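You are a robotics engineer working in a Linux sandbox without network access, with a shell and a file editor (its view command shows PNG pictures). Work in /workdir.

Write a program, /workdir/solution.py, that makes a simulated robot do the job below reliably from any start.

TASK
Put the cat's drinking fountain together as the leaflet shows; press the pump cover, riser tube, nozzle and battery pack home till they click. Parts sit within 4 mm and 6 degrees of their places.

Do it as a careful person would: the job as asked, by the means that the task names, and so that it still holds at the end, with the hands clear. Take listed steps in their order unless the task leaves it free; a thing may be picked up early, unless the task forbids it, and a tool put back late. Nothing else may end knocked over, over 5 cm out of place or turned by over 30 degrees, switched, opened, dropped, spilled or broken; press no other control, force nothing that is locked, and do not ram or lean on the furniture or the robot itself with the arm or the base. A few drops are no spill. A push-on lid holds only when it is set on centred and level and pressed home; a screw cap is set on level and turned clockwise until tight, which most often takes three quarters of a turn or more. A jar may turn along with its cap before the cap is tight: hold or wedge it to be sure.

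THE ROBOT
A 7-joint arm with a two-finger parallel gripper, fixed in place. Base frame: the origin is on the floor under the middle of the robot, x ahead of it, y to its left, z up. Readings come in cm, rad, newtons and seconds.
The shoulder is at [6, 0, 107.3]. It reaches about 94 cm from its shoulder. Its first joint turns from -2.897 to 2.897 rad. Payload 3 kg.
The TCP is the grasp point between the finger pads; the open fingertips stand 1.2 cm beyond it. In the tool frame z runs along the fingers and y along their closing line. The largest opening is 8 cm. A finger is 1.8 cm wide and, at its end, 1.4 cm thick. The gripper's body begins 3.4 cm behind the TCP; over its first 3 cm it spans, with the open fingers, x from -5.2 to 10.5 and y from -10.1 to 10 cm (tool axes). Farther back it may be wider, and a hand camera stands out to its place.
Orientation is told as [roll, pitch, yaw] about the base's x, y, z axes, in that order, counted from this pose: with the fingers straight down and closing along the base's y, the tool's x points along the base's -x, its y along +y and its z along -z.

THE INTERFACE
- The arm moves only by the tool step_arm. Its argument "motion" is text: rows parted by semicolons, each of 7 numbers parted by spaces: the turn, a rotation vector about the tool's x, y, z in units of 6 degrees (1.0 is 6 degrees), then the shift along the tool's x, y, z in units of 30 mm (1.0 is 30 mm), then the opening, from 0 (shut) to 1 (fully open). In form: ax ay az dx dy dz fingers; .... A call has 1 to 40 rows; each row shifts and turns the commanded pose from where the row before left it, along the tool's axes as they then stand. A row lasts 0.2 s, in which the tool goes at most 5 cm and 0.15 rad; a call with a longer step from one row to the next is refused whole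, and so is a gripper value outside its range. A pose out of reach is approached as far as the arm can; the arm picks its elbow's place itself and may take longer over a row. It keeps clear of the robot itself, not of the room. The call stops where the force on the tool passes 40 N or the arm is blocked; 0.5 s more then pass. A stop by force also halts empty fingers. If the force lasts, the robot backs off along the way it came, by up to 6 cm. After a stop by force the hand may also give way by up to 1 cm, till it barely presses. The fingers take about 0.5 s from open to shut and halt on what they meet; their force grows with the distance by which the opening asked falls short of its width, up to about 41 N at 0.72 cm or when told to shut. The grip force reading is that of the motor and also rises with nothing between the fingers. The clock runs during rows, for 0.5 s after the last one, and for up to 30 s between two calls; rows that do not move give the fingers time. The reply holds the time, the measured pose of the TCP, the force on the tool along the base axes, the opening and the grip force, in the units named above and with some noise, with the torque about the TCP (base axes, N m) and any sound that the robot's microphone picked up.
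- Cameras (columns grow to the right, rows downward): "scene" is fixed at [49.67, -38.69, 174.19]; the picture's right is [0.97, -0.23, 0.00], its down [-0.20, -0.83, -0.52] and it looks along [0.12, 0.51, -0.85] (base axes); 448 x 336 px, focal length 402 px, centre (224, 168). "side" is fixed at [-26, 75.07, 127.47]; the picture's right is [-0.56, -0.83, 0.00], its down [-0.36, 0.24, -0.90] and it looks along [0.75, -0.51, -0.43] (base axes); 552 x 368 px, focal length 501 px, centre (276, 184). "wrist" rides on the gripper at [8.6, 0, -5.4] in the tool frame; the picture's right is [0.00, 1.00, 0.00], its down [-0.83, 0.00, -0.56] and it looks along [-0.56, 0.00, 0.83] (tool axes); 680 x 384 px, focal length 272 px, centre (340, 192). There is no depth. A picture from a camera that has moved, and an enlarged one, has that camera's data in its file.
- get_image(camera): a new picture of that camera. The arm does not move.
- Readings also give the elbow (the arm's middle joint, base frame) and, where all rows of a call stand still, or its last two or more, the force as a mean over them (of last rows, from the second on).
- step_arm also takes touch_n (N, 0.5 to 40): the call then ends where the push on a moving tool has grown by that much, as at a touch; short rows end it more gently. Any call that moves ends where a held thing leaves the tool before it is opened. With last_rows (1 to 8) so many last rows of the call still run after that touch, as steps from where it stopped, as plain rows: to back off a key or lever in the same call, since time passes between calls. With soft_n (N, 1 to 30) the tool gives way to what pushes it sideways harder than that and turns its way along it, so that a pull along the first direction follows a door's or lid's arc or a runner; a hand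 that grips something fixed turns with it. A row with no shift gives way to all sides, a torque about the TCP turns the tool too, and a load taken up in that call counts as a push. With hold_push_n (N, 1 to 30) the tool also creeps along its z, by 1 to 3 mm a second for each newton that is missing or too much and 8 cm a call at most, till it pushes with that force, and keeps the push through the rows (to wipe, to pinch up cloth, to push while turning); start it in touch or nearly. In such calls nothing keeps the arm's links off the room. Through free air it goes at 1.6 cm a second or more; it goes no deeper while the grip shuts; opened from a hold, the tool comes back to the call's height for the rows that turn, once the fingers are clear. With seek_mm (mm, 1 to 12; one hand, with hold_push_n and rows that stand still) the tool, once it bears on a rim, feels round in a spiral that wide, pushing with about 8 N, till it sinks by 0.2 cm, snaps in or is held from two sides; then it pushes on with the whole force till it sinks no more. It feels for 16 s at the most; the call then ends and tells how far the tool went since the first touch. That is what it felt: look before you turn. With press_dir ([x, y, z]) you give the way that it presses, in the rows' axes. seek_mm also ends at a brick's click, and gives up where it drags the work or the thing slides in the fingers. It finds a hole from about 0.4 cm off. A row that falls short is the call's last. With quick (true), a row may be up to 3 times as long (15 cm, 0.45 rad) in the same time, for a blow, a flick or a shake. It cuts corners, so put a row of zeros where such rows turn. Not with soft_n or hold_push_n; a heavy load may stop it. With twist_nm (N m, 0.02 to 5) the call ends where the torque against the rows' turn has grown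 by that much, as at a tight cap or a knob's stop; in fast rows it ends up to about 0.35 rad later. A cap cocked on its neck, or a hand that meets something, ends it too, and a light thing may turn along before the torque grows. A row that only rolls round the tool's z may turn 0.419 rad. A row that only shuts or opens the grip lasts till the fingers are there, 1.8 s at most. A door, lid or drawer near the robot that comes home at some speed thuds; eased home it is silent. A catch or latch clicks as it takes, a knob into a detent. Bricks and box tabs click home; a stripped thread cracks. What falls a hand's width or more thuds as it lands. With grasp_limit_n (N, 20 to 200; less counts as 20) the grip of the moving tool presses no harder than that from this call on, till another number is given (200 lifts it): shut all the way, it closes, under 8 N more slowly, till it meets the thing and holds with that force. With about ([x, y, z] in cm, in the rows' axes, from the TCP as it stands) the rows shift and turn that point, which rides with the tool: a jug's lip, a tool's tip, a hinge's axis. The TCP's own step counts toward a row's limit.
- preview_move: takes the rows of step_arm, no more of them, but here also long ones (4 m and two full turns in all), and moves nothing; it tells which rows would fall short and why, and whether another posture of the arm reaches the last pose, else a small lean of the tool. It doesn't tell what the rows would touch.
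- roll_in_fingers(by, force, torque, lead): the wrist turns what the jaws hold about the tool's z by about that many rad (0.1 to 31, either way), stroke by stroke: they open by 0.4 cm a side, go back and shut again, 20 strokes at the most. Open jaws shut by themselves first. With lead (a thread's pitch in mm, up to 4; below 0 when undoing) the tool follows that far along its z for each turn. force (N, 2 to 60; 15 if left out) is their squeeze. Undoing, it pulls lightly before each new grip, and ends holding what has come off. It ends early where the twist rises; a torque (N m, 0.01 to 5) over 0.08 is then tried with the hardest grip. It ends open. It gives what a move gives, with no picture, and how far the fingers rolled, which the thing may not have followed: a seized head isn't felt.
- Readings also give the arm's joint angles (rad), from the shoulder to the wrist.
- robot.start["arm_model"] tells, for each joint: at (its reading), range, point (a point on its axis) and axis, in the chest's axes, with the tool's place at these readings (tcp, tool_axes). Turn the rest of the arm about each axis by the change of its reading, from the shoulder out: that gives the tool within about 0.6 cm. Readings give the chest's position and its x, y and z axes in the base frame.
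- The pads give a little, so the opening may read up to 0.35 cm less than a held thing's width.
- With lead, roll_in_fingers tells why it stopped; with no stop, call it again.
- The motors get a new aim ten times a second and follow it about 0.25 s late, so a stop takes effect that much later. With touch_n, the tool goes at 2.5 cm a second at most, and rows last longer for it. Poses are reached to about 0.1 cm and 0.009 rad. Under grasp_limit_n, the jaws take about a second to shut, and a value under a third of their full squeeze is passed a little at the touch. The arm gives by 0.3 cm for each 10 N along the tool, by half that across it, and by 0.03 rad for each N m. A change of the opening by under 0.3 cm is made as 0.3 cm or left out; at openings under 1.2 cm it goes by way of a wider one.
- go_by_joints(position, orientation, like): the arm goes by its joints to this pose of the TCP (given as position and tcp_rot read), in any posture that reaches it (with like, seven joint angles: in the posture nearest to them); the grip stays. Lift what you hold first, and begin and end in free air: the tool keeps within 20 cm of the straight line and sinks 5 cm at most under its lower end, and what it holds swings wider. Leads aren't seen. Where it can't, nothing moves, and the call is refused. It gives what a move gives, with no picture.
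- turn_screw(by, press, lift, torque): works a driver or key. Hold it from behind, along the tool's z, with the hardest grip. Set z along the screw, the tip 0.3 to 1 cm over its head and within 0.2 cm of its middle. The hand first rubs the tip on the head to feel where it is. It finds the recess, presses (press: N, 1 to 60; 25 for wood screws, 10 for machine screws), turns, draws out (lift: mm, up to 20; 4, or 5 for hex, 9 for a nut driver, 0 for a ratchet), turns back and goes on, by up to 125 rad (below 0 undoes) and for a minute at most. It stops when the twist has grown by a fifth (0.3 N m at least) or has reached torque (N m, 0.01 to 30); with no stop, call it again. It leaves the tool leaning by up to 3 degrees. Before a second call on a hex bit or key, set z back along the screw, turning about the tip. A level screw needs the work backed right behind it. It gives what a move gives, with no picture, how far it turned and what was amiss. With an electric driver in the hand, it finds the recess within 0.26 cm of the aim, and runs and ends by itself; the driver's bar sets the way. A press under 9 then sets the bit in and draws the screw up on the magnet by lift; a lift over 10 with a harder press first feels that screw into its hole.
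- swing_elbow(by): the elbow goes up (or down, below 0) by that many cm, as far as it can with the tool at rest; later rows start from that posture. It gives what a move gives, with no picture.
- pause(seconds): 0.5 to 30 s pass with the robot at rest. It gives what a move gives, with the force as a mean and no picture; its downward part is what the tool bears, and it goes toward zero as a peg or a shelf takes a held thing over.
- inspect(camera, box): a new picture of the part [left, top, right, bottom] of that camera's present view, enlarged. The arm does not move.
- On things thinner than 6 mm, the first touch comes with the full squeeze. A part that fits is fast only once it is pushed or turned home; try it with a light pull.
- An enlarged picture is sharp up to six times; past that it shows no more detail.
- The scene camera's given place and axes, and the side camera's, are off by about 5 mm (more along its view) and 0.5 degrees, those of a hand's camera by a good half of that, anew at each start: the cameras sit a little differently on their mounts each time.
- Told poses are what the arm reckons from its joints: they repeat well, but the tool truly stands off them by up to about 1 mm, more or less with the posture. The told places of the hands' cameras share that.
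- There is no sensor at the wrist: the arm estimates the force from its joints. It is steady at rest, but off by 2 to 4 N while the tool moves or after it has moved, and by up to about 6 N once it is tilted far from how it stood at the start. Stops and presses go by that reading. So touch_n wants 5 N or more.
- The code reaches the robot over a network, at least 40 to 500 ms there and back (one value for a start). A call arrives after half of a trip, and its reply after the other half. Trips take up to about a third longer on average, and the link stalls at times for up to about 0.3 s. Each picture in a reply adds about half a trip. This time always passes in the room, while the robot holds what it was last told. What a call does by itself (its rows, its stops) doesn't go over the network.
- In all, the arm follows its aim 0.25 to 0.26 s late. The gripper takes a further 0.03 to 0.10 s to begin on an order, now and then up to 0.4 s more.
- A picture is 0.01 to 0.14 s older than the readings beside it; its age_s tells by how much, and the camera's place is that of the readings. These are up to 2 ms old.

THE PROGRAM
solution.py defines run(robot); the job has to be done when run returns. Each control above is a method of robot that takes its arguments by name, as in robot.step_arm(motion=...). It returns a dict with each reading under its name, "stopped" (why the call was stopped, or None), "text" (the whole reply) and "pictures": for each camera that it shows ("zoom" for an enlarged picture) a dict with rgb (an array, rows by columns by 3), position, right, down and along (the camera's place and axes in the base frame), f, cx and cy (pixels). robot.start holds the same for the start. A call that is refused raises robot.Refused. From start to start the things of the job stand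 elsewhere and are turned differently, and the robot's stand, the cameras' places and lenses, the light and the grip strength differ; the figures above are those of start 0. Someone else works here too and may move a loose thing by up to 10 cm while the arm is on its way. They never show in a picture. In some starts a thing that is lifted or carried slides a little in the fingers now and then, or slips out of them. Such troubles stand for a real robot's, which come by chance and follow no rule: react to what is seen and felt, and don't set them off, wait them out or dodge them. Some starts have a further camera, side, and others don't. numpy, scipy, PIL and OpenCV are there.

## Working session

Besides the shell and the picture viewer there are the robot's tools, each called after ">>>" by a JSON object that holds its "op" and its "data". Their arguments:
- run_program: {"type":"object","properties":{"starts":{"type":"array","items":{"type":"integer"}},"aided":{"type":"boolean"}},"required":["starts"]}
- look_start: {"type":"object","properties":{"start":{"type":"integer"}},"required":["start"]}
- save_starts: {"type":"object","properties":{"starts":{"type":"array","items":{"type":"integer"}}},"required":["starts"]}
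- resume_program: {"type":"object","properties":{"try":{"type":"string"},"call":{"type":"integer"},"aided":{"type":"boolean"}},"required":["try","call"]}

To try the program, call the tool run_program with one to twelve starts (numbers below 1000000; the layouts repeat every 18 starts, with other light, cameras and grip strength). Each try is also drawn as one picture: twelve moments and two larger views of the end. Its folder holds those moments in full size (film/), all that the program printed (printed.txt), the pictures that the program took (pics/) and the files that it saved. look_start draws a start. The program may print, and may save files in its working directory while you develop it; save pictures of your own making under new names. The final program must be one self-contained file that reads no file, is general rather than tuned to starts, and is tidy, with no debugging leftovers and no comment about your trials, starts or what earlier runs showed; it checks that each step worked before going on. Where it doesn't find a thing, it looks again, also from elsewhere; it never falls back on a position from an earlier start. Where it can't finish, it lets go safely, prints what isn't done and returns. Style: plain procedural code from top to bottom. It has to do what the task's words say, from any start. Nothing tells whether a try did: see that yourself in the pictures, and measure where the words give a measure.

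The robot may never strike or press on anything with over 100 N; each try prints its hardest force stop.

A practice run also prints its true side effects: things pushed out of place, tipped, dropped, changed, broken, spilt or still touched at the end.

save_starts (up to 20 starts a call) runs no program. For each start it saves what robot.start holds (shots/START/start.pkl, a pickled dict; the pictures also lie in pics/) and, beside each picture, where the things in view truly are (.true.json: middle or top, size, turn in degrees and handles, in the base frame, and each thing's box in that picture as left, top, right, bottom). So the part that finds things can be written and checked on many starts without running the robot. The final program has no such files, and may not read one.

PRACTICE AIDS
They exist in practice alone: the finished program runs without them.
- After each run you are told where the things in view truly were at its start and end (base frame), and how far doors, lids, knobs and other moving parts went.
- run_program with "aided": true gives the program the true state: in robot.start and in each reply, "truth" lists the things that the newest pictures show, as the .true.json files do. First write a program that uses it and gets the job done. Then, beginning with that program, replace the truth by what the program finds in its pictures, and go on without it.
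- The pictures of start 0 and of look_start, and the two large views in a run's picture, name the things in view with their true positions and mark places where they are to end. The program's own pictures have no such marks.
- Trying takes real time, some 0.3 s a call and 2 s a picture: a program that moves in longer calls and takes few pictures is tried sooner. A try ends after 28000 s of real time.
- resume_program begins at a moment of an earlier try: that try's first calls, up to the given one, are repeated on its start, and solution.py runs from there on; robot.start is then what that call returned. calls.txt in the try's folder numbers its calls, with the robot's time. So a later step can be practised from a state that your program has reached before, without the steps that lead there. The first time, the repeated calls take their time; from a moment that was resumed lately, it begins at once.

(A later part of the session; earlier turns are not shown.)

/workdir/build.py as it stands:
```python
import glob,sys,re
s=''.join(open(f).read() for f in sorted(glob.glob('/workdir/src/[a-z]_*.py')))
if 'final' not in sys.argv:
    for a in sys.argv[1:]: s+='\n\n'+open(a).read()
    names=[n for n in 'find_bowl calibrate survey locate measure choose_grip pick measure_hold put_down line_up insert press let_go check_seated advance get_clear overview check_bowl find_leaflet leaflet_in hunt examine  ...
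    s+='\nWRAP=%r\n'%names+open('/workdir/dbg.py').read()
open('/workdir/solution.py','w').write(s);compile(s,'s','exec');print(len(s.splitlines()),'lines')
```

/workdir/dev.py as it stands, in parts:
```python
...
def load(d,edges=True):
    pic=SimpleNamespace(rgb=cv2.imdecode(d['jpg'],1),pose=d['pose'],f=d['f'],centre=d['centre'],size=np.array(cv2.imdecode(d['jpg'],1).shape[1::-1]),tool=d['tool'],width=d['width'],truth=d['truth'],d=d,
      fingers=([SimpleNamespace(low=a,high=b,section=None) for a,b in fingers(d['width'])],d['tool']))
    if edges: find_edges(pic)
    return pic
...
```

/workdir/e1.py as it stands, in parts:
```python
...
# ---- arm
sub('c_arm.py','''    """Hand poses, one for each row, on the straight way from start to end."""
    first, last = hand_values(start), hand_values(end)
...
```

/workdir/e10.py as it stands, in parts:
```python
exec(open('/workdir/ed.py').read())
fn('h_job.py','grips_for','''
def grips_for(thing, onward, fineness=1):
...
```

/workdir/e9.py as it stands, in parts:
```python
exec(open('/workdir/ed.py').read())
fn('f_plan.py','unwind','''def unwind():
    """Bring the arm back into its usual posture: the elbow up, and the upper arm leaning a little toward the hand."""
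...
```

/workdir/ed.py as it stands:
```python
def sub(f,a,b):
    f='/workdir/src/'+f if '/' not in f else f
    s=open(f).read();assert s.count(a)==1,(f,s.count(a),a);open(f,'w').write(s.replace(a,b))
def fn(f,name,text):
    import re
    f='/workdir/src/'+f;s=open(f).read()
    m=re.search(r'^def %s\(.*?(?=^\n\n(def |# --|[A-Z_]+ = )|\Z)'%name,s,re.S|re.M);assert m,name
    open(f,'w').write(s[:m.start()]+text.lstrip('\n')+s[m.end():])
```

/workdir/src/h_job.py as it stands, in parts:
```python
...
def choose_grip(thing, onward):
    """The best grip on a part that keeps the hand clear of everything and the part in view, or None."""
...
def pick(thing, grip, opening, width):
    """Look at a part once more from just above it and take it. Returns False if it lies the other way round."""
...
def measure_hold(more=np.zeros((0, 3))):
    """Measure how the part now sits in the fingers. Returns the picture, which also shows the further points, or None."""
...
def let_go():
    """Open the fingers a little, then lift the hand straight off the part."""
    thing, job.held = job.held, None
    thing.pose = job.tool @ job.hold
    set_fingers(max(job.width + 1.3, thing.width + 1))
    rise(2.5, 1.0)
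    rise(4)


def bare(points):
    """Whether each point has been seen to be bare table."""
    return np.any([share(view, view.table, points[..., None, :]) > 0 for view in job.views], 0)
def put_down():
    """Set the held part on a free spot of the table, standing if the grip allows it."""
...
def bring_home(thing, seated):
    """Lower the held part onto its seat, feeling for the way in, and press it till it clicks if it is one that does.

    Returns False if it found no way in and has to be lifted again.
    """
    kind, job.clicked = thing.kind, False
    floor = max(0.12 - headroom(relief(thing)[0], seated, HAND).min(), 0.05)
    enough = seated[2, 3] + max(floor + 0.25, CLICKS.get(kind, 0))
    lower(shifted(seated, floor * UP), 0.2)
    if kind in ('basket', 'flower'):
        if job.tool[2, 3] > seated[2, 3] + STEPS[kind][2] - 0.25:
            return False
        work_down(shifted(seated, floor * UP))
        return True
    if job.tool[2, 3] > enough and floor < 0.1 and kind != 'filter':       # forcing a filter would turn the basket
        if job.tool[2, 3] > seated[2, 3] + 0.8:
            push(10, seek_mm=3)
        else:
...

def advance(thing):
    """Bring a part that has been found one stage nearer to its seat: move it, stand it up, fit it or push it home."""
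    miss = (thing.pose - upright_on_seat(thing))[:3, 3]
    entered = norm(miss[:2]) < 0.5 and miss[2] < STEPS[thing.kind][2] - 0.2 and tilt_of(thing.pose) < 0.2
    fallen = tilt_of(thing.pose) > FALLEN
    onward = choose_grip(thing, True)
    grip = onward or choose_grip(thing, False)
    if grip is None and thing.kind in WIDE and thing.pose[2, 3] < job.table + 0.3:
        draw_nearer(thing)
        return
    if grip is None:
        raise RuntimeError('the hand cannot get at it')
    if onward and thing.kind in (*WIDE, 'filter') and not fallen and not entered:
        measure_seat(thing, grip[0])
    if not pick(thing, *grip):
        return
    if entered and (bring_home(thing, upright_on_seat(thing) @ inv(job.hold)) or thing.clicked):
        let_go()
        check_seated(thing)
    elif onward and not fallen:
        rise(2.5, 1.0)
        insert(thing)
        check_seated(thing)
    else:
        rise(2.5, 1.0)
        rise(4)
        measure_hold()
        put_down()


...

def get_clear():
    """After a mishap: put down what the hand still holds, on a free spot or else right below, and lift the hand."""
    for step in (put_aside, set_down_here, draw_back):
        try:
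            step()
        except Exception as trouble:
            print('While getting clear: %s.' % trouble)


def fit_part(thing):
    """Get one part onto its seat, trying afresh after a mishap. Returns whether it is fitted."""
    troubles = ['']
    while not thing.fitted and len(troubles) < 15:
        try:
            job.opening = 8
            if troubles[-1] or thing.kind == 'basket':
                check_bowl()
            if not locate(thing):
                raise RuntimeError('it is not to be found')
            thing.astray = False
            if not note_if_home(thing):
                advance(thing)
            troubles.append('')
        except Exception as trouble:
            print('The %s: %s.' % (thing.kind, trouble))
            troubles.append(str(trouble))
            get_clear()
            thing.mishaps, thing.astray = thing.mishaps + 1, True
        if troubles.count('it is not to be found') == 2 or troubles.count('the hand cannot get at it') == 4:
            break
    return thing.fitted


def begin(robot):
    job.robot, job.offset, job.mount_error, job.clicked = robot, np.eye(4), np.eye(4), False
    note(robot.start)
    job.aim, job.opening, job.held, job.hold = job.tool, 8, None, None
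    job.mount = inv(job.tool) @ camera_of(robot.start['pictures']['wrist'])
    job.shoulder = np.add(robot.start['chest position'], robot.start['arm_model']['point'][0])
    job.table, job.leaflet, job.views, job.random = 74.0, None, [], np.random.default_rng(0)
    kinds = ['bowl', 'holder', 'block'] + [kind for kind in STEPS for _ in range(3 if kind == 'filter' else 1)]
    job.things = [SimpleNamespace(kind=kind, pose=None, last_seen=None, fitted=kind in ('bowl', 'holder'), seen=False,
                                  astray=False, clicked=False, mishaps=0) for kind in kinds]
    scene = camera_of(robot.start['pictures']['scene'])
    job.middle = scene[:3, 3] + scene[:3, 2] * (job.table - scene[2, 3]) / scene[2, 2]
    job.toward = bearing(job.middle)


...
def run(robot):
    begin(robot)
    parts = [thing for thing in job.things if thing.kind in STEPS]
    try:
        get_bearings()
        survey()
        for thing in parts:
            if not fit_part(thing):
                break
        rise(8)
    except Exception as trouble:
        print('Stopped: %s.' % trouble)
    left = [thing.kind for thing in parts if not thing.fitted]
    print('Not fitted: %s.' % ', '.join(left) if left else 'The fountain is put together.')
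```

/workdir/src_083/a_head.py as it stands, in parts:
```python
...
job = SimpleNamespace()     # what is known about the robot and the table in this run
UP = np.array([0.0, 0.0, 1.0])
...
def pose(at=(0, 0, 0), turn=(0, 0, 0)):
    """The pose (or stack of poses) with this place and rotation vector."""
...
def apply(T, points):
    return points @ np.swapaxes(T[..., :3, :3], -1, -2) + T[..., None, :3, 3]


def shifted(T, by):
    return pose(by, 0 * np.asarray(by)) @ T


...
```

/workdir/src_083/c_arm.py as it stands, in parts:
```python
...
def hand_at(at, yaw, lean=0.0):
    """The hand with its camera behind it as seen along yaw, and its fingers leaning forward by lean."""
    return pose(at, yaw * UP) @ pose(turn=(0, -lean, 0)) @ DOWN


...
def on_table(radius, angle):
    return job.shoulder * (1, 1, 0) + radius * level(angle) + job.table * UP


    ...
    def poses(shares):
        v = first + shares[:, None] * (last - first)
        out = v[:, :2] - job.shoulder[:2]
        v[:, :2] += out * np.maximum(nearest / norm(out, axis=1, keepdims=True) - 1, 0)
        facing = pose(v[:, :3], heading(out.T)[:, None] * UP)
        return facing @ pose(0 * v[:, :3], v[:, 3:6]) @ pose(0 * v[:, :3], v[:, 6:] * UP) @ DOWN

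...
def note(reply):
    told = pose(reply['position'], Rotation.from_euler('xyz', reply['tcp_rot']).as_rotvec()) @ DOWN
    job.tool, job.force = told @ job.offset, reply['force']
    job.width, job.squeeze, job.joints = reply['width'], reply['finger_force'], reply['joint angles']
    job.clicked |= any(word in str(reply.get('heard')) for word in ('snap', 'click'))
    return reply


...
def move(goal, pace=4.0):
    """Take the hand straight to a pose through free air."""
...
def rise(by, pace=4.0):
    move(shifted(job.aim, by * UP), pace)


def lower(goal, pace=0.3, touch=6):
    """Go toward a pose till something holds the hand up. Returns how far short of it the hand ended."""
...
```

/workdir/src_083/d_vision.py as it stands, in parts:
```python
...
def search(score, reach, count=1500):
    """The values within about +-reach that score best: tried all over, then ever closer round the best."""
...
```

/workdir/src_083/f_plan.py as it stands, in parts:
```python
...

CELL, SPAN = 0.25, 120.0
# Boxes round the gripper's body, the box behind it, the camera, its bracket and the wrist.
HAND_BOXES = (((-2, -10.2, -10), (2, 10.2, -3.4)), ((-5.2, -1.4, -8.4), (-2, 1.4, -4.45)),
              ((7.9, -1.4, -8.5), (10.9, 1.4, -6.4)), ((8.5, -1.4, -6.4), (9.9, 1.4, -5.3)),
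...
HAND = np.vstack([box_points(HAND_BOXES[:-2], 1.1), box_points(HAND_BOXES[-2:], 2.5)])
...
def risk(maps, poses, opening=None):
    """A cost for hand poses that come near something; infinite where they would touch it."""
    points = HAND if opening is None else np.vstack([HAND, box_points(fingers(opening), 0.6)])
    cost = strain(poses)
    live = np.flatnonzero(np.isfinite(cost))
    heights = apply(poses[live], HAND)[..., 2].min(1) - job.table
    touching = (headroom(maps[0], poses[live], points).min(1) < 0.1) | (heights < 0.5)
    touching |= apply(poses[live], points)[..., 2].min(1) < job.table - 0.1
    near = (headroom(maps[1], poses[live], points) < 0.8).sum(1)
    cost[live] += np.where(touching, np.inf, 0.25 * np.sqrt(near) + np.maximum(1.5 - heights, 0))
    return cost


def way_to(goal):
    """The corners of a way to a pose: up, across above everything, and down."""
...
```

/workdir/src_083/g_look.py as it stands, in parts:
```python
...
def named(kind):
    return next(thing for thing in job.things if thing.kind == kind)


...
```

View /workdir/runs/087_start79/film.png

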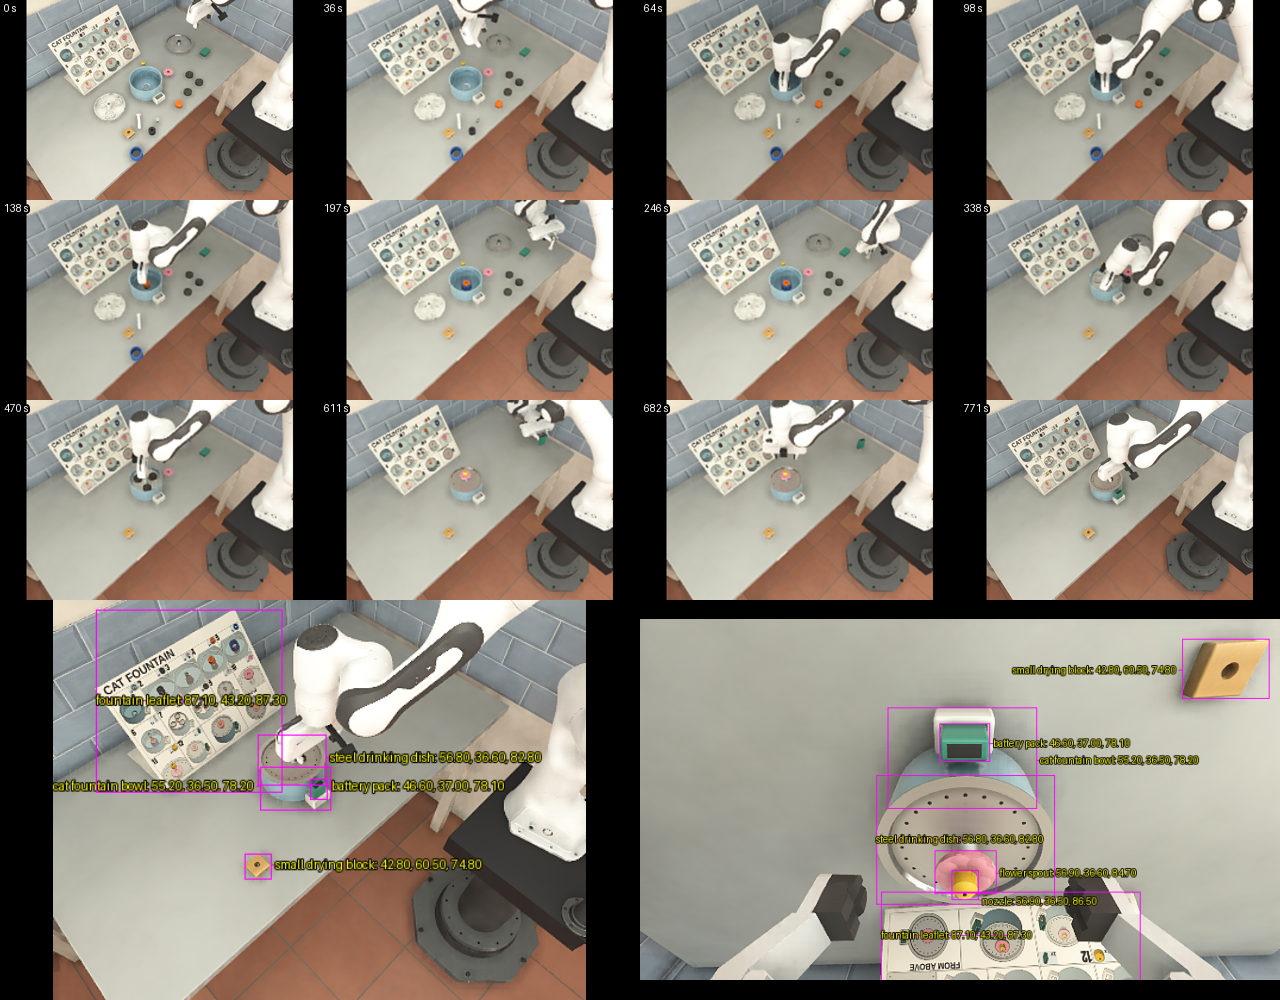

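```bash
cd /workdir && cat bw.py; cat > ds.py <<'EOF'
import glob,re,sys,pickle,numpy as np
rows=[]
for D in sorted(glob.glob('/workdir/runs/0[789]*_start*')):
    try: L=open(D+'/log.txt').read().split('\n')
    except: continue
    for i,l in enumerate(L):
        if '>bring_home dish' in l:
            j=i+1
            while j<len(L) and not re.search(r'= (True|False)|!',L[j]): j+=1
            seg=L[i+1:j]
            fb=[x for x in L[:i] if re.search(r'fit#\d+ basket',x)]
            fd=[x for x in L[:i] if re.search(r'fit#\d+ dish',x)]
            if not fb or not fd or 'ERR' not in fb[-1] or 'ERR' not in fd[-1]: continue
            eb=np.array(eval(re.search(r'ERR (\[.*?\])',fb[-1]).group(1)));ed=np.array(eval(re.search(r'ERR (\[.*?\])',fd[-1]).group(1)))
            q=re.search(r' q(\S+)',fb[-1]).group(1)
            m=re.search(r'\[([^\]]*)\] \[([^\]]*)\] F',seg[0]);rot=eval(m.group(2))
            print(D[-11:].lstrip('/'),'lean %.2f'%rot[1],'q',q,'rel',(eb-ed)[:2].round(2),'%.2f'%np.linalg.norm((eb-ed)[:2]),'n',len(seg),'SEEK' if any('seek_mm' in s for s in seg) else 'push' if any('hold_push' in s for s in seg) else '','LIMIT' if any('its limit' in s for s in seg) else '',L[j].split()[-1])
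EOF
python3 ds.py
```

```text
exec(open('/workdir/dev.py').read())
for r in sys.argv[1:]:
    P=pickle.load(open(rundir(r)+'/pics.pkl','rb'));last=[None,None]
    for i,d in enumerate(P):
        t={x['name']:x for x in d.get('truth') or []}
        s=list(last)
        if 'cat fountain bowl' in t: s[0]=(tuple(t['cat fountain bowl']['centre'][:2]),t['cat fountain bowl']['yaw'])
        if 'filter basket' in t: s[1]=t['filter basket']['yaw']
        if s!=last: print(r,i,d['call'],d['where'],d['held'],s);last=s
070_start10 lean -0.15 q 0.58 rel [ 0.08 -0.02] 0.08 n 1   True
070_start15 lean -0.45 q 0.48 rel [-0.06  0.02] 0.06 n 1   True
070_start16 lean -0.30 q 0.52 rel [-0.01  0.05] 0.05 n 1   True
072_start1 lean -0.46 q 0.51 rel [-0.04  0.03] 0.05 n 3 SEEK  True
072_start13 lean 0.44 q 0.53 rel [-0.04  0.05] 0.06 n 1   True
072_start16 lean -0.31 q 0.53 rel [-0.04  0.07] 0.08 n 1   True
072_start17 lean -0.45 q 0.35 rel [0.04 0.03] 0.05 n 3 SEEK  True
072_start21 lean -0.45 q 0.47 rel [-0.06  0.07] 0.09 n 3 SEEK  True
072_start27 lean -0.15 q 0.46 rel [0.02 0.02] 0.03 n 1   True
072_start29 lean -0.16 q 0.61 rel [-0.02 -0.02] 0.03 n 2   True
072_start8 lean -0.15 q 0.52 rel [-0.02 -0.01] 0.02 n 1   True
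073_start18 lean -0.46 q 0.58 rel [ 0.01 -0.02] 0.02 n 3 SEEK  True
073_start19 lean -0.45 q 0.55 rel [0.08 0.01] 0.08 n 1   True
073_start20 lean -0.00 q 0.57 rel [0.02 0.05] 0.05 n 1   True
073_start21 lean -0.45 q 0.49 rel [-0.05  0.03] 0.06 n 3 SEEK  True
073_start22 lean -0.45 q 0.48 rel [-0.07  0.15] 0.17 n 3 SEEK  True
073_start23 lean -0.16 q 0.53 rel [-0.07 -0.06] 0.09 n 1   True
073_start24 lean -0.30 q 0.48 rel [-0.01  0.06] 0.06 n 1   True
073_start25 lean -0.00 q 0.56 rel [-0.04  0.01] 0.04 n 1   True
074_start26 lean -0.15 q 0.57 rel [ 0.   -0.06] 0.06 n 1   True
074_start28 lean -0.15 q 0.52 rel [-0.04  0.05] 0.06 n 1   True
074_start30 lean -0.46 q 0.54 rel [-0.03  0.03] 0.04 n 1   True
074_start31 lean -0.45 q 0.61 rel [0.04 0.02] 0.04 n 1   True
074_start32 lean -0.15 q 0.54 rel [-0.06  0.03] 0.07 n 1   True
074_start34 lean -0.30 q 0.45 rel [-0.02  0.01] 0.02 n 2   True
074_start35 lean -0.45 q 0.65 rel [-0.01  0.03] 0.03 n 3 SEEK  True
075_start32 lean -0.00 q 0.53 rel [0.03 0.08] 0.09 n 3 SEEK  True
075_start33 lean -0.45 q 0.45 rel [-0.08  0.04] 0.09 n 3 SEEK  True
075_start36 lean -0.46 q 0.48 rel [0.03 0.09] 0.09 n 1   True
075_start37 lean -0.45 q 0.46 rel [0. 0.] 0.00 n 3 SEEK  True
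075_start38 lean 0.00 q 0.56 rel [ 0.16 -0.05] 0.17 n 2 SEEK  True
075_start38 lean 0.00 q 0.56 rel [ 0.08 -0.02] 0.08 n 1   True
075_start39 lean -0.45 q 0.49 rel [0.03 0.  ] 0.03 n 3 SEEK  True
078_start40 lean -0.45 q 0.45 rel [0.06 0.06] 0.08 n 3 SEEK  True
078_start41 lean -0.15 q 0.57 rel [0.01 0.02] 0.02 n 1   True
078_start42 lean -0.45 q 0.57 rel [0.01 0.05] 0.05 n 1   True
078_start43 lean 0.00 q 0.62 rel [0.   0.04] 0.04 n 3 SEEK  True
078_start44 lean -0.15 q 0.50 rel [-0.01 -0.02] 0.02 n 1   True
078_start45 lean -0.15 q 0.56 rel [-0.06  0.02] 0.06 n 1   True
078_start46 lean -0.15 q 0.62 rel [-0.05 -0.09] 0.10 n 1   True
078_start47 lean -0.15 q 0.64 rel [0.02 0.1 ] 0.10 n 3 SEEK  True
081_start48 lean -0.45 q 0.44 rel [-0.08  0.04] 0.09 n 2   True
081_start49 lean -0.46 q 0.56 rel [-0.02 -0.07] 0.07 n 3 SEEK  True
081_start50 lean -0.00 q 0.60 rel [-0.01 -0.04] 0.04 n 3 SEEK  True
081_start51 lean -0.45 q 0.47 rel [0.02 0.1 ] 0.10 n 3 SEEK  True
081_start52 lean -0.30 q 0.52 rel [-0.04  0.08] 0.09 n 1   True
081_start53 lean -0.45 q 0.45 rel [ 0.   -0.07] 0.07 n 3 SEEK  True
081_start54 lean -0.45 q 0.43 rel [0.09 0.01] 0.09 n 3 SEEK  True
081_start55 lean -0.45 q 0.42 rel [0.1  0.13] 0.16 n 1   True
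082_start51 lean 0.44 q 0.53 rel [-0.07  0.03] 0.08 n 2   True
082_start56 lean 0.00 q 0.61 rel [0.07 0.04] 0.08 n 1   True
082_start57 lean -0.45 q 0.58 rel [0.02 0.03] 0.04 n 3 SEEK  True
082_start58 lean -0.45 q 0.49 rel [0.   0.07] 0.07 n 1   True
082_start59 lean -0.15 q 0.53 rel [ 0.   -0.04] 0.04 n 3 SEEK  True
082_start60 lean -0.45 q 0.57 rel [ 0.05 -0.02] 0.05 n 3 SEEK  True
082_start61 lean 0.00 q 0.66 rel [-0.06  0.05] 0.08 n 1   True
082_start62 lean -0.16 q 0.56 rel [-0.01  0.01] 0.01 n 1   True
087_start75 lean -0.46 q 0.45 rel [ 0.06 -0.08] 0.10 n 3 SEEK  True
087_start76 lean -0.45 q 0.42 rel [-0.01  0.11] 0.11 n 3 SEEK LIMIT True
087_start77 lean -0.15 q 0.60 rel [-0.01 -0.02] 0.02 n 1   True
087_start78 lean -0.45 q 0.58 rel [0.04 0.1 ] 0.11 n 3 SEEK  True
087_start79 lean 0.00 q 0.56 rel [-0.03  0.1 ] 0.10 n 3 SEEK  True
087_start80 lean -0.15 q 0.54 rel [0.   0.04] 0.04 n 1   True
087_start81 lean -0.15 q 0.53 rel [ 0.02 -0.1 ] 0.10 n 2   True
087_start82 lean -0.15 q 0.59 rel [ 0.06 -0.08] 0.10 n 1   True
```

```bash
cd /workdir && ls shots | tr '\n' ' '; ls shots/0 shots/0/pics; python3 -c "
import json;t=json.load(open('shots/0/pics/000_scene.true.json'));print(t if isinstance(t,dict) else t[-1])" | cut -c1-600
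```

```text
0 1 10 11 12 13 14 15 16 17 18 19 2 20 21 22 23 24 25 26 27 28 29 3 30 31 32 33 34 35 4 5 6 7 8 9 shots/0:
pics
start.pkl

shots/0/pics:
000_scene.json
000_scene.png
000_scene.true.json
000_side.json
000_side.png
000_side.true.json
000_wrist.json
000_wrist.png
000_wrist.true.json
{'time_s': 0.0, 'things': [{'name': 'cat fountain bowl', 'centre': [59.8, 24.8, 78.2], 'size': [20.6, 17.0, 8.4], 'yaw': -45.0, 'tilt': 0, 'foot_top_z': [74.0, 82.4], 'box': [173, 117, 245, 183]}, {'name': 'fountain pump', 'centre': [46.7, 36.2, 75.3], 'size': [3.4, 3.4, 2.6], 'yaw': 128.0, 'tilt': 0, 'foot_top_z': [74.0, 76.6], 'box': [153, 129, 166, 143]}, {'name': 'impeller', 'centre': [37.1, 40.9, 75.3], 'size': [1.8, 1.8, 2.6], 'yaw': -83.0, 'tilt': 0, 'foot_top_z': [74.0, 76.6], 'box': [122, 125, 129, 133]}, {'name': 'foam sleeve', 'centre': [32.5, 49.1, 75.7], 'size': [5.6, 5.6, 3.4], '
```

```bash
cd /workdir && cat > ds2.py <<'EOF'
import glob,re,sys,pickle,numpy as np
np.set_printoptions(precision=2,suppress=True)
def pr(l):
    m=re.search(r'\[([^\]]*)\] \[([^\]]*)\] F \[([^\]]*)\]',l);return [np.array(eval(g)) for g in m.groups()]
rows=[]
for D in sorted(glob.glob('/workdir/runs/0[789]*_start*')):
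    try: L=open(D+'/log.txt').read().split('\n')
    except: continue
    for i,l in enumerate(L):
        if '>bring_home dish' in l:
            j=i+1
            while j<len(L) and not re.search(r'= (True|False)|!',L[j]): j+=1
            seg=[s for s in L[i+1:j] if ' step ' in s]
            fb=[x for x in L[:i] if re.search(r'fit#\d+ basket',x)];fd=[x for x in L[:i] if re.search(r'fit#\d+ dish',x)]
            if not fb or not fd or 'ERR' not in fb[-1] or 'ERR' not in fd[-1]: continue
            eb=np.array(eval(re.search(r'ERR (\[.*?\])',fb[-1]).group(1)));ed=np.array(eval(re.search(r'ERR (\[.*?\])',fd[-1]).group(1)))
            p0,r0,f0=pr([s for s in L[:i] if ' step ' in s][-1]);p1,r1,f1=pr(seg[0]);p2,r2,f2=pr(seg[-1])
            y=r1[2];R=np.array([[np.cos(y),np.sin(y)],[-np.sin(y),np.cos(y)]])
            seek=any('seek_mm' in s for s in seg)
            rows.append((round(r1[1],1),seek,D[-11:].lstrip('/'),R@(eb-ed)[:2],R@(p1-p0)[:2],R@(p2-p1)[:2],p1[2],p2[2],re.search(r'tilt (\S+)',fd[-1]).group(1),seg[0].split('Q')[-1]))
for r in sorted(rows,key=lambda r:r[:2]):
    if r[0]<-.4 or r[0]==0: print(r[0],'S' if r[1] else '-',r[2][:3]+'.'+r[2][9:],'rel',r[3],'drift',r[4],'then',r[5],r[6],r[7],r[8],r[9])
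EOF
python3 ds2.py
```

```text
-0.5 - 073.19 rel [ 0.03 -0.07] drift [0.12 0.03] then [0. 0.] 84.02 84.02 0.1/0  1.5 0.6 -0.2 2.1 0.7 0.1 -0.5
-0.5 - 074.30 rel [0.03 0.03] drift [-0.04  0.02] then [0. 0.] 83.89 83.89 0.3/0  1.3 0.6 0.1 2.1 0.6 0.1 -0.8
-0.5 - 074.31 rel [0.01 0.04] drift [-0.11  0.01] then [0. 0.] 83.77 83.77 0.0/0  -1.2 -0.4 1.8 2.8 -0.2 0.2 1.7
-0.5 - 075.36 rel [0.07 0.06] drift [0.01 0.09] then [0. 0.] 83.86 83.86 0.6/1  1.0 0.5 -0.4 2.2 1.4 0.1 -1.2
-0.5 - 078.42 rel [0.05 0.01] drift [-0.05 -0.01] then [0. 0.] 83.84 83.84 0.4/0  1.2 0.4 0.2 2.4 1.1 -0.2 -1.0
-0.5 - 081.48 rel [0.04 0.08] drift [ 0.1  -0.06] then [-0.12  0.07] 84.94 83.89 0.2/0  1.2 0.6 0.2 2.1 0.1 0.1 -0.3
-0.5 - 082.58 rel [0.07 0.01] drift [ 0.12 -0.  ] then [0. 0.] 83.88 83.88 0.2/0  1.6 0.5 -0.1 2.4 -0.1 -0.1 0.2
-0.5 S 072.1 rel [0.02 0.05] drift [-0.07  0.01] then [ 0.07 -0.22] 84.95 83.81 0.4/0  1.0 0.6 0.2 2.1 -0.7 0.1 0.6
-0.5 S 072.17 rel [0.05 0.  ] drift [-0.13  0.03] then [0.2  0.08] 84.92 83.8 0.1/0  1.3 0.2 -0.2 2.5 -1.4 0.2 1.9
-0.5 S 073.18 rel [ 0.01 -0.02] drift [-0.1   0.07] then [0.14 0.13] 84.86 83.77 0.1/0  1.3 0.6 -0.7 2.3 0.7 0.0 0.1
-0.5 S 074.35 rel [0.03 0.02] drift [ 0.06 -0.02] then [-0.13  0.09] 84.94 83.8 0.1/0  0.5 0.4 0.8 2.6 0.9 -0.3 -1.1
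-0.5 S 075.37 rel [0. 0.] drift [-0.17 -0.04] then [-0.09 -0.09] 84.87 83.77 0.2/0  1.2 0.6 0.0 2.1 -0.3 0.0 0.2
-0.5 S 081.49 rel [ 0.04 -0.06] drift [-0.14  0.  ] then [ 0.01 -0.11] 84.94 83.84 0.2/0  -1.1 -0.4 1.7 2.8 -0.4 0.3 1.8
-0.5 S 081.51 rel [ 0.1  -0.01] drift [-0.14 -0.03] then [0.16 0.21] 84.89 83.78 0.2/0  0.8 0.5 0.2 2.1 0.7 0.1 -1.1
-0.5 S 081.54 rel [ 0.08 -0.04] drift [0.02 0.03] then [-0.41 -0.11] 84.95 83.88 0.4/0  0.9 0.5 -0.3 2.2 1.3 0.1 -1.1
-0.5 S 082.60 rel [-0.02 -0.05] drift [-0.13 -0.04] then [0.21 0.18] 85.14 83.33 0.5/0  0.7 0.4 0.5 2.4 0.9 0.0 -1.4
-0.5 S 087.75 rel [-0.08 -0.06] drift [-0.13 -0.02] then [0.23 0.11] 84.92 83.77 0.1/0  0.6 0.5 0.5 2.3 0.3 -0.0 -0.9
-0.5 S 087.76 rel [0.1  0.05] drift [0.1  0.02] then [-0.16  0.25] 84.98 83.96 0.5/0  2.1 0.5 -0.5 2.3 0.3 -0.0 0.2
-0.5 S 087.78 rel [0.11 0.01] drift [0.2  0.04] then [-0.2   0.08] 85.0 83.9 0.4/0  1.2 0.4 0.0 2.5 0.6 -0.1 -0.4
-0.0 - 073.20 rel [-0.01  0.05] drift [0.02 0.07] then [0. 0.] 83.87 83.87 0.2/0  -0.1 0.3 -0.4 2.4 0.2 0.5 -0.1
-0.0 - 073.25 rel [-0.02  0.03] drift [ 0.01 -0.06] then [0. 0.] 83.72 83.72 0.3/0  1.3 0.7 -0.8 1.9 0.7 0.8 -0.5
0.0 - 075.38 rel [ 0.08 -0.  ] drift [ 0.11 -0.27] then [0. 0.] 83.73 83.73 0.3/0  0.1 0.3 -0.6 2.4 0.4 0.5 -0.6
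0.0 - 082.56 rel [0.04 0.07] drift [ 0.01 -0.03] then [0. 0.] 83.72 83.72 0.3/0  -0.4 0.3 -0.1 2.4 0.0 0.4 0.0
0.0 - 082.61 rel [-0.01  0.08] drift [ 0.09 -0.  ] then [0. 0.] 83.69 83.69 0.1/0  1.0 0.6 -0.4 1.9 0.3 0.7 -0.3
-0.0 S 075.32 rel [ 0.09 -0.  ] drift [ 0.02 -0.  ] then [-0.03  0.24] 84.76 83.59 0.1/0  1.1 0.5 0.2 2.1 -0.1 0.6 0.0
0.0 S 075.38 rel [0.16 0.04] drift [0.01 0.04] then [-0.08  0.36] 83.94 83.42 0.4/0  -0.3 0.3 -0.2 2.4 0.1 0.5 -0.0
0.0 S 078.43 rel [0.03 0.03] drift [ 0.06 -0.02] then [-0.62 -0.8 ] 84.83 83.14 0.2/0  0.7 0.5 -0.1 1.9 0.0 0.7 -0.1
-0.0 S 081.50 rel [-0.04  0.01] drift [ 0.02 -0.11] then [-0.16  0.24] 84.82 83.65 0.2/0  0.7 0.6 0.6 2.0 -0.5 0.7 0.2
0.0 S 087.79 rel [0.02 0.1 ] drift [ 0.02 -0.02] then [-0.08 -0.05] 84.72 83.62 0.2/0  0.4 0.5 0.2 1.9 -0.2 0.7 0.3
```

```bash
cd /workdir && cat > walls.py <<'EOF'
import json,glob,numpy as np,cv2,pickle
from PIL import Image,ImageDraw
M=Image.new('RGB',(4*400,5*200))
for s in range(18):
    P='/workdir/shots/%d/pics/'%s;leaf=None;things={}
    for s2 in (s,s+18):
      for f in glob.glob('/workdir/shots/%d/pics/*.true.json'%s2):
        for t in json.load(open(f))['things']:
            things[(t['name'],tuple(t['centre']))]=t
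            if t['name']=='fountain leaflet': leaf=t
    if leaf is None: print(s,'no leaflet');continue
    a=np.radians(leaf['yaw']);X=np.array([np.cos(a),np.sin(a),0]);Y=np.array([-np.sin(a),np.cos(a),0]);c=np.r_[leaf['centre'][:2],74]
    u,v=np.meshgrid(np.arange(400)*.5-100,30-np.arange(200)*.5);W=c+u[...,None]*X+v[...,None]*Y
    out=np.zeros((200,400,3),np.uint8)
    for cam in ('wrist','side','scene'):
        try: j=json.load(open(P+'000_%s.json'%cam))
        except: continue
        im=np.array(Image.open(P+'000_%s.png'%cam).convert('RGB'));d=W-j['position'];z=d@j['along']
        x=j['cx']+j['f']*(d@j['right'])/z;y=j['cy']+j['f']*(d@j['down'])/z
        ok=(z>0)&(x>0)&(x<im.shape[1]-1)&(y>0)&(y<im.shape[0]-1)
        out[ok]=cv2.remap(im,np.float32(x),np.float32(y),1)[ok]
    I=Image.fromarray(out);D=ImageDraw.Draw(I)
    for k in(-75,-50,50,75): D.line([(200+2*k,0),(200+2*k,200)],fill='red' if abs(k)>60 else 'yellow')
    D.text((2,2),str(s),fill='white');M.paste(I,(s%4*400,s//4*200))
    xs=[(np.array(t['centre'])-c)@X for t in things.values()];print(s,'parts x %.0f..%.0f'%(min(xs),max(xs)),'shoulder',((np.array([6,0,74])-c)@np.array([X,Y]).T).round())
M.save('walls.png')
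EOF
python3 walls.py
```

```text
0 no leaflet
1 no leaflet
2 no leaflet
3 no leaflet
4 no leaflet
5 no leaflet
6 parts x -47..38 shoulder [-28. -79.]
7 no leaflet
8 no leaflet
9 parts x -50..29 shoulder [-30. -76.]
10 no leaflet
11 no leaflet
12 no leaflet
13 no leaflet
14 parts x -40..46 shoulder [-11. -87.]
15 no leaflet
16 parts x -31..40 shoulder [ -6. -81.]
17 no leaflet
```

View /workdir/walls.png

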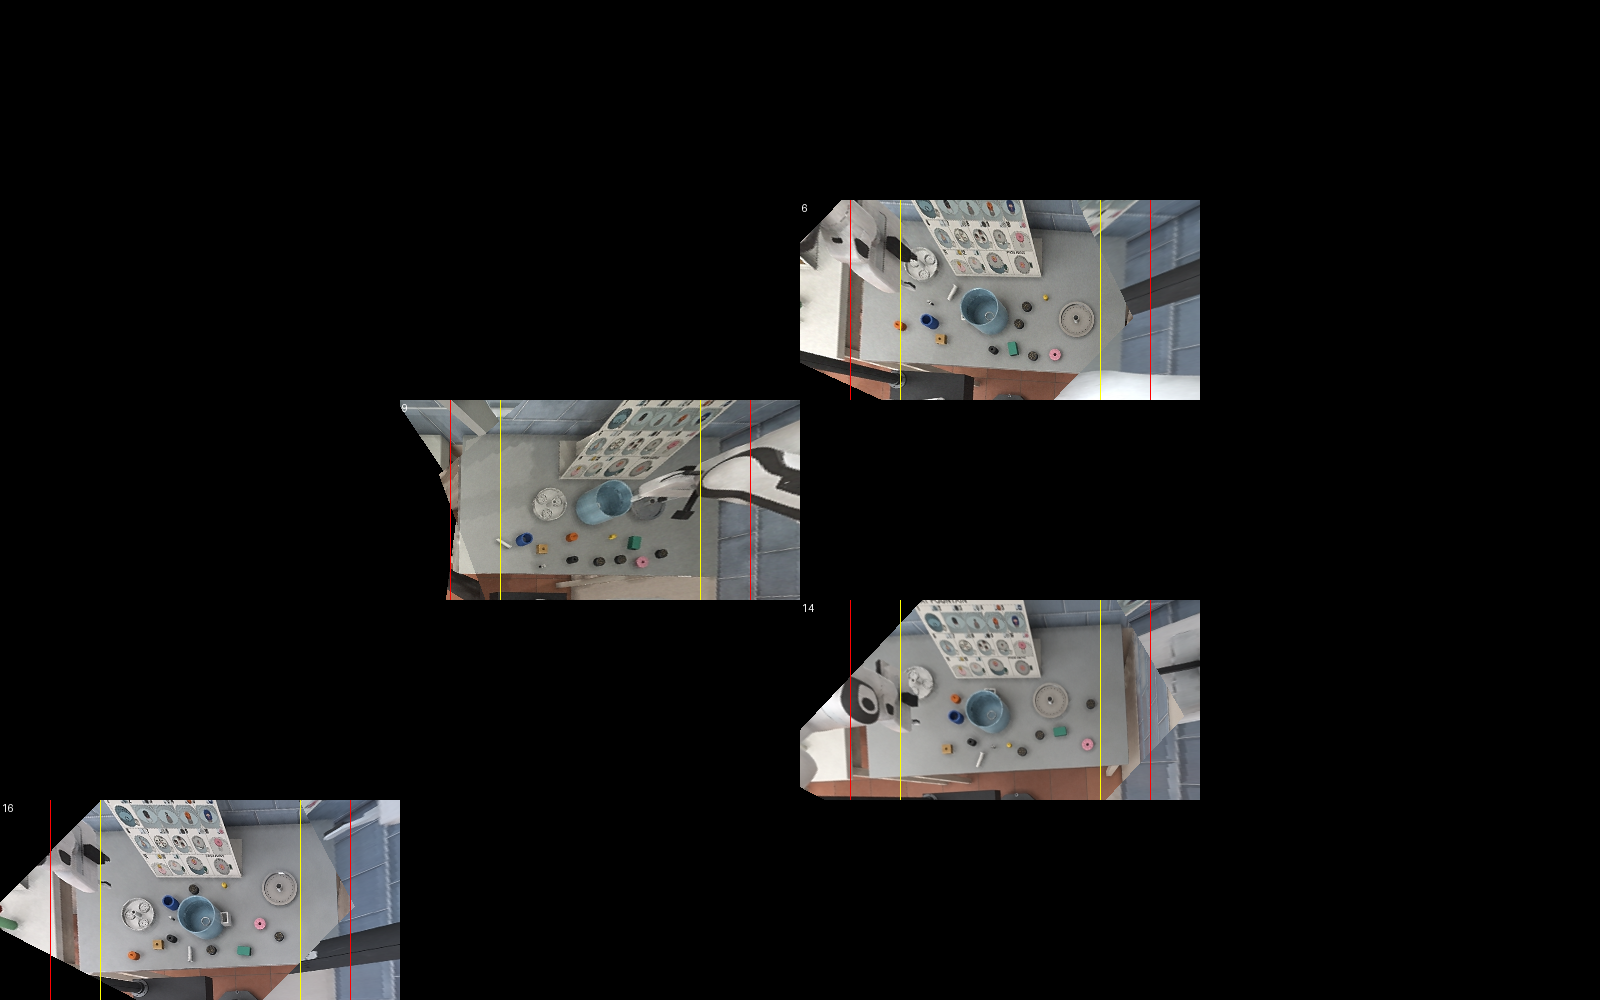

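```bash
cd /workdir && cat > x_tr.py <<'EOF'
def run(robot):
    begin(robot);job.things=[]
    rnd=np.random.default_rng(0);np.set_printoptions(precision=2,suppress=True)
    res={}
    for k in range(36):
        lean=(0.45,0.15,0.45)[k%3];a=job.toward+rnd.uniform(-.2,.2)
        top=hand_at(on_table(rnd.uniform(48,58),a)+21*UP,a+rnd.uniform(-.4,.4),lean)
        move(shifted(top,4*UP));move(shifted(top,.7*UP));move(top,1.0)
        R=pose(turn=-a*UP)[:3,:3];miss=lambda: (R@(job.tool-top)[:3,3])[:2]
        m0=miss();lower(shifted(top,-3.9*UP),0.2);m1=miss()
        off=(top-job.tool)[:3,3]*(1,1,0)
        mode=k//3%2
        if mode==0: off=0*off
        lower(shifted(top,off-4.15*UP),0.2);m2=miss()
        lower(shifted(top,off-4.45*UP),0.2);m3=miss()
        res.setdefault((lean,mode),[]).append([norm(m) for m in(m0,m1,m2,m3)])
        if k<18: print(lean,mode,m0,m1,m2,m3)
    for k,v in res.items(): print(k,np.sqrt(np.mean(np.square(v),0)))
EOF
python3 build.py x_tr.py
```

```text
1838 lines
```

>>> {"op": "run_program", "data": {"starts": [4], "aided": true}}

```text
start 4: the program ran to its end; ended at 383 s after 229 calls; force stops 0; side effects: none; picture: runs/088_start4/film.png
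truly, at the start (base frame, cm): cat fountain bowl middle [11.3, 58.8, 78.2], turned 7.0 degrees; fountain pump middle [41.1, 52.0, 75.3], turned 2.0 degrees; impeller middle [30.5, 48.8, 75.3], turned -179.0 degrees; foam sleeve middle [21.7, 43.3, 75.7], turned -109.0 degrees; filter basket middle [-13.4, 61.8, 75.7], turned 123.0 degrees; carbon filter middle [36.9, 67.4, 74.8], turned -93.0 degrees; carbon filter middle [40.8, 45.9, 74.8], turned 17.0 degrees; carbon filter middle [65.5, 45.2, 74.8], turned 106.0 degrees; steel drinking dish middle [58.1, 65.8, 75.1], turned 4.0 degrees; flower spout middle [50.3, 40.8, 74.8], turned -78.0 degrees; pump cover middle [-6.6, 38.6, 75.6], turned -18.0 degrees; riser tube middle [7.0, 37.6, 74.9], turned 151.0 degrees; nozzle middle [42.1, 35.5, 74.8], turned -9.0 degrees; battery pack middle [71.2, 59.1, 75.0], turned 87.0 degrees
truly, at the end (base frame, cm): cat fountain bowl middle [11.3, 58.8, 78.2], turned 7.0 degrees; fountain pump middle [41.1, 52.0, 75.3], turned 2.0 degrees; impeller middle [30.5, 48.8, 75.3], turned -179.0 degrees; foam sleeve middle [21.7, 43.3, 75.7], turned -109.0 degrees; filter basket middle [-13.4, 61.8, 75.7], turned 123.0 degrees; carbon filter middle [36.9, 67.4, 74.8], turned -93.0 degrees; carbon filter middle [40.8, 45.9, 74.8], turned 17.0 degrees; carbon filter middle [65.5, 45.2, 74.8], turned 106.0 degrees; steel drinking dish middle [58.1, 65.8, 75.1], turned 4.0 degrees; flower spout middle [50.3, 40.8, 74.8], turned -78.0 degrees; pump cover middle [-6.6, 38.6, 75.6], turned -18.0 degrees; riser tube middle [7.0, 37.6, 74.9], turned 151.0 degrees; nozzle middle [42.1, 35.5, 74.8], turned -9.0 degrees; battery pack middle [71.2, 59.1, 75.0], turned 87.0 degrees; small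 drying block middle [4.5, 42.8, 74.8], turned 0.0 degrees; fountain leaflet middle [25.2, 84.3, 87.3], turned -2.0 degrees
0.45 0 [ 0.03 -0.01] [-0.02  0.02] [-0.01 -0.01] [-0. -0.]
0.15 0 [-0.02  0.01] [-0.06 -0.04] [-0.05 -0.02] [-0.06 -0.02]
0.45 0 [-0.08  0.02] [0.07 0.02] [ 0.06 -0.  ] [ 0.07 -0.01]
0.45 1 [ 0.02 -0.  ] [ 0.17 -0.04] [-0.02 -0.04] [-0.   -0.05]
0.15 1 [-0. -0.] [-0.05 -0.02] [-0. -0.] [-0.04  0.  ]
0.45 1 [0.   0.04] [0.07 0.01] [ 0.05 -0.02] [ 0.05 -0.02]
0.45 0 [ 0.06 -0.01] [-0.05  0.05] [-0.03  0.07] [-0.04  0.06]
0.15 0 [-0.04 -0.05] [ 0.02 -0.02] [0.03 0.  ] [ 0.01 -0.03]
0.45 0 [ 0.   -0.04] [0.13 0.04] [0.1  0.08] [0.11 0.07]
0.45 1 [0.1  0.01] [-0.02  0.01] [-0.04 -0.02] [-0.03  0.  ]
0.15 1 [-0.01 -0.02] [-0.01  0.06] [-0.07 -0.05] [-0.06 -0.03]
0.45 1 [-0.04 -0.03] [ 0.15 -0.04] [-0.08  0.11] [-0.06  0.05]
0.45 0 [0.05 0.  ] [-0.06 -0.03] [-0.05 -0.05] [-0.07 -0.04]
0.15 0 [-0.09  0.02] [-0.13 -0.  ] [-0.11  0.04] [-0.08  0.02]
0.45 0 [0.03 0.  ] [-0.05 -0.  ] [-0.06  0.03] [-0.07 -0.02]
0.45 1 [ 0.02 -0.01] [0.16 0.05] [0.01 0.01] [ 0.01 -0.02]
0.15 1 [-0.03 -0.12] [-0.04 -0.13] [0.02 0.03] [0.03 0.03]
0.45 1 [-0.04 -0.06] [ 0.07 -0.13] [0.01 0.01] [0.01 0.04]
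(0.45, 0) [0.06 0.1  0.09 0.09]
(0.15, 0) [0.05 0.07 0.07 0.07]
(0.45, 1) [0.06 0.11 0.05 0.05]
(0.15, 1) [0.07 0.08 0.05 0.05]
calls 229 pics 0 cpu 1 t 382.5
```

```bash
cd /workdir && cp solution_084.py solution.py
```

```text
(no output)
```

```bash
cd /workdir && cat > /tmp/e2.py <<'EOF'
exec(open('/workdir/ed.py').read())
sub('f_plan.py','''    """A cost for hand poses that come near something; infinite where they would touch it."""''',
'''    """A cost for hand poses that come near something or near the table's ends; infinite where they would touch."""''')
sub('f_plan.py',"""    cost[live] += np.where(touching, np.inf, 0.25 * np.sqrt(near) + np.maximum(1.5 - heights, 0))
""","""    cost[live] += np.where(touching, np.inf, 0.25 * np.sqrt(near) + np.maximum(1.5 - heights, 0))
    if job.leaflet is not None:
        sideways = abs(apply(inv(job.leaflet) @ poses[live], HAND)[..., 0]).max(1)
        cost[live] += 0.5 * np.maximum(sideways - ROOM_BESIDE, 0)
""")
sub('f_plan.py',"""CELL, SPAN = 0.25, 120.0
""","""CELL, SPAN = 0.25, 120.0
ROOM_BESIDE = 59.0      # the table reaches this far to either side of the leaflet's middle; a wall may stand beyond
""")
sub('c_arm.py',"""    job.clicked |= any(word in str(reply.get('heard')) for word in ('snap', 'click'))
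""","""    job.clicked |= any(word in str(reply.get('heard')) for word in ('snap', 'click'))
    job.jolted |= 'passed its limit' in str(reply.get('stopped'))
""")
sub('h_job.py',"""    lower(shifted(seated, floor * UP), 0.2)
    if kind in ('basket', 'flower'):""","""    if kind == 'dish':      # make up for the hand's drift just before the two hubs meet
        lower(shifted(seated, 1.6 * UP), 0.2)
        seated = shifted(seated, (seated - job.tool)[:3, 3] * (1, 1, 0))
        lower(shifted(seated, 1.3 * UP), 0.2)
    lower(shifted(seated, floor * UP), 0.2)
    if kind in ('basket', 'flower'):""")
sub('h_job.py',"""def advance(thing):
""","""def set_aside():
    rise(2.5, 1.0)
    rise(4)
    measure_hold()
    put_down()


def advance(thing):
""")
sub('h_job.py',"""    else:
        rise(2.5, 1.0)
        rise(4)
        measure_hold()
        put_down()
""","""    else:
        set_aside()
""")
sub('h_job.py',"""def begin(robot):
    job.robot, job.offset, job.mount_error, job.clicked = robot, np.eye(4), np.eye(4), False
""","""def fit_dish(dish):
    \"\"\"Fit the dish. A jolt may turn the basket under it unseen, so after one lift it off again and see to the basket.\"\"\"
    basket, job.jolted = named('basket'), False
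    if not fit_part(dish) or not job.jolted:
        return dish.fitted
    print('The dish was jolted: looking at the basket again.')
    dish.fitted = False
    try:
        grip = choose_grip(dish, True)
        if grip and pick(dish, *grip):
            set_aside()
            basket.fitted = False
    except Exception as trouble:
        recover(dish, trouble)
    return fit_part(basket) and fit_part(dish)


def begin(robot):
    job.robot, job.offset, job.mount_error, job.clicked, job.jolted = robot, np.eye(4), np.eye(4), False, False
""")
fn('h_job.py','get_clear','''
def recover(thing, trouble):
    """After a mishap: put down what the hand still holds, on a free spot or else right below, and lift the hand."""
    print('The %s: %s.' % (thing.kind, trouble))
    for step in (put_aside, set_down_here, draw_back):
        try:
            step()
        except Exception as further:
            print('While getting clear: %s.' % further)
    thing.mishaps, thing.astray = thing.mishaps + 1, True
''')
sub('h_job.py',"""            print('The %s: %s.' % (thing.kind, trouble))
            troubles.append(str(trouble))
            get_clear()
            thing.mishaps, thing.astray = thing.mishaps + 1, True
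""","""            troubles.append(str(trouble))
            recover(thing, trouble)
""")
sub('h_job.py',"""            if not fit_part(thing):
                break
        rise(8)""","""            if not (fit_dish if thing.kind == 'dish' else fit_part)(thing):
                break
        rise(8)""")
sub('h_job.py','def set_aside():','def lift_and_put_down():')
s=open('/workdir/src/h_job.py').read().replace('set_aside()','lift_and_put_down()');open('/workdir/src/h_job.py','w').write(s)
s=open('/workdir/build.py').read().replace('get_clear','recover fit_dish');open('/workdir/build.py','w').write(s)
EOF
python3 /tmp/e2.py && diff -r src_083 src | head -150; cat x_by.py | head -40
```

```text
diff -r src_083/c_arm.py src/c_arm.py
62a63
>     job.jolted |= 'passed its limit' in str(reply.get('stopped'))
diff -r src_083/f_plan.py src/f_plan.py
5a6
> ROOM_BESIDE = 59.0      # the table reaches this far to either side of the leaflet's middle; a wall may stand beyond
76c77
<     """A cost for hand poses that come near something; infinite where they would touch it."""
---
>     """A cost for hand poses that come near something or near the table's ends; infinite where they would touch."""
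84a86,88
>     if job.leaflet is not None:
>         sideways = abs(apply(inv(job.leaflet) @ poses[live], HAND)[..., 0]).max(1)
>         cost[live] += 0.5 * np.maximum(sideways - ROOM_BESIDE, 0)
diff -r src_083/h_job.py src/h_job.py
344a345,348
>     if kind == 'dish':      # make up for the hand's drift just before the two hubs meet
>         lower(shifted(seated, 1.6 * UP), 0.2)
>         seated = shifted(seated, (seated - job.tool)[:3, 3] * (1, 1, 0))
>         lower(shifted(seated, 1.3 * UP), 0.2)
421a426,432
> def lift_and_put_down():
>     rise(2.5, 1.0)
>     rise(4)
>     measure_hold()
>     put_down()
> 
> 
446,449c457
<         rise(2.5, 1.0)
<         rise(4)
<         measure_hold()
<         put_down()
---
>         lift_and_put_down()
470c478
< def get_clear():
---
> def recover(thing, trouble):
471a480
>     print('The %s: %s.' % (thing.kind, trouble))
475,476c484,486
<         except Exception as trouble:
<             print('While getting clear: %s.' % trouble)
---
>         except Exception as further:
>             print('While getting clear: %s.' % further)
>     thing.mishaps, thing.astray = thing.mishaps + 1, True
494d503
<             print('The %s: %s.' % (thing.kind, trouble))
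496,497c505
<             get_clear()
<             thing.mishaps, thing.astray = thing.mishaps + 1, True
---
>             recover(thing, trouble)
502a511,527
> def fit_dish(dish):
>     """Fit the dish. A jolt may turn the basket under it unseen, so after one lift it off again and see to the basket."""
>     basket, job.jolted = named('basket'), False
>     if not fit_part(dish) or not job.jolted:
>         return dish.fitted
>     print('The dish was jolted: looking at the basket again.')
>     dish.fitted = False
>     try:
>         grip = choose_grip(dish, True)
>         if grip and pick(dish, *grip):
>             lift_and_put_down()
>             basket.fitted = False
>     except Exception as trouble:
>         recover(dish, trouble)
>     return fit_part(basket) and fit_part(dish)
> 
> 
504c529
<     job.robot, job.offset, job.mount_error, job.clicked = robot, np.eye(4), np.eye(4), False
---
>     job.robot, job.offset, job.mount_error, job.clicked, job.jolted = robot, np.eye(4), np.eye(4), False, False
539c564
<             if not fit_part(thing):
---
>             if not (fit_dish if thing.kind == 'dish' else fit_part)(thing):
_seatings=seatings
def seatings(thing,grip,maps):
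    h,t,c=_seatings(thing,grip,maps)
    if thing.kind=='basket' and thing.mishaps==0: t=t@pose(turn=0.1*UP*(1 if job.toward>0.6 else -1))
    return h,t,c
def run(robot):
    begin(robot);get_bearings();survey()
    for thing in [t for t in job.things if t.kind in STEPS][:7]:
        if not fit_part(thing): break
```

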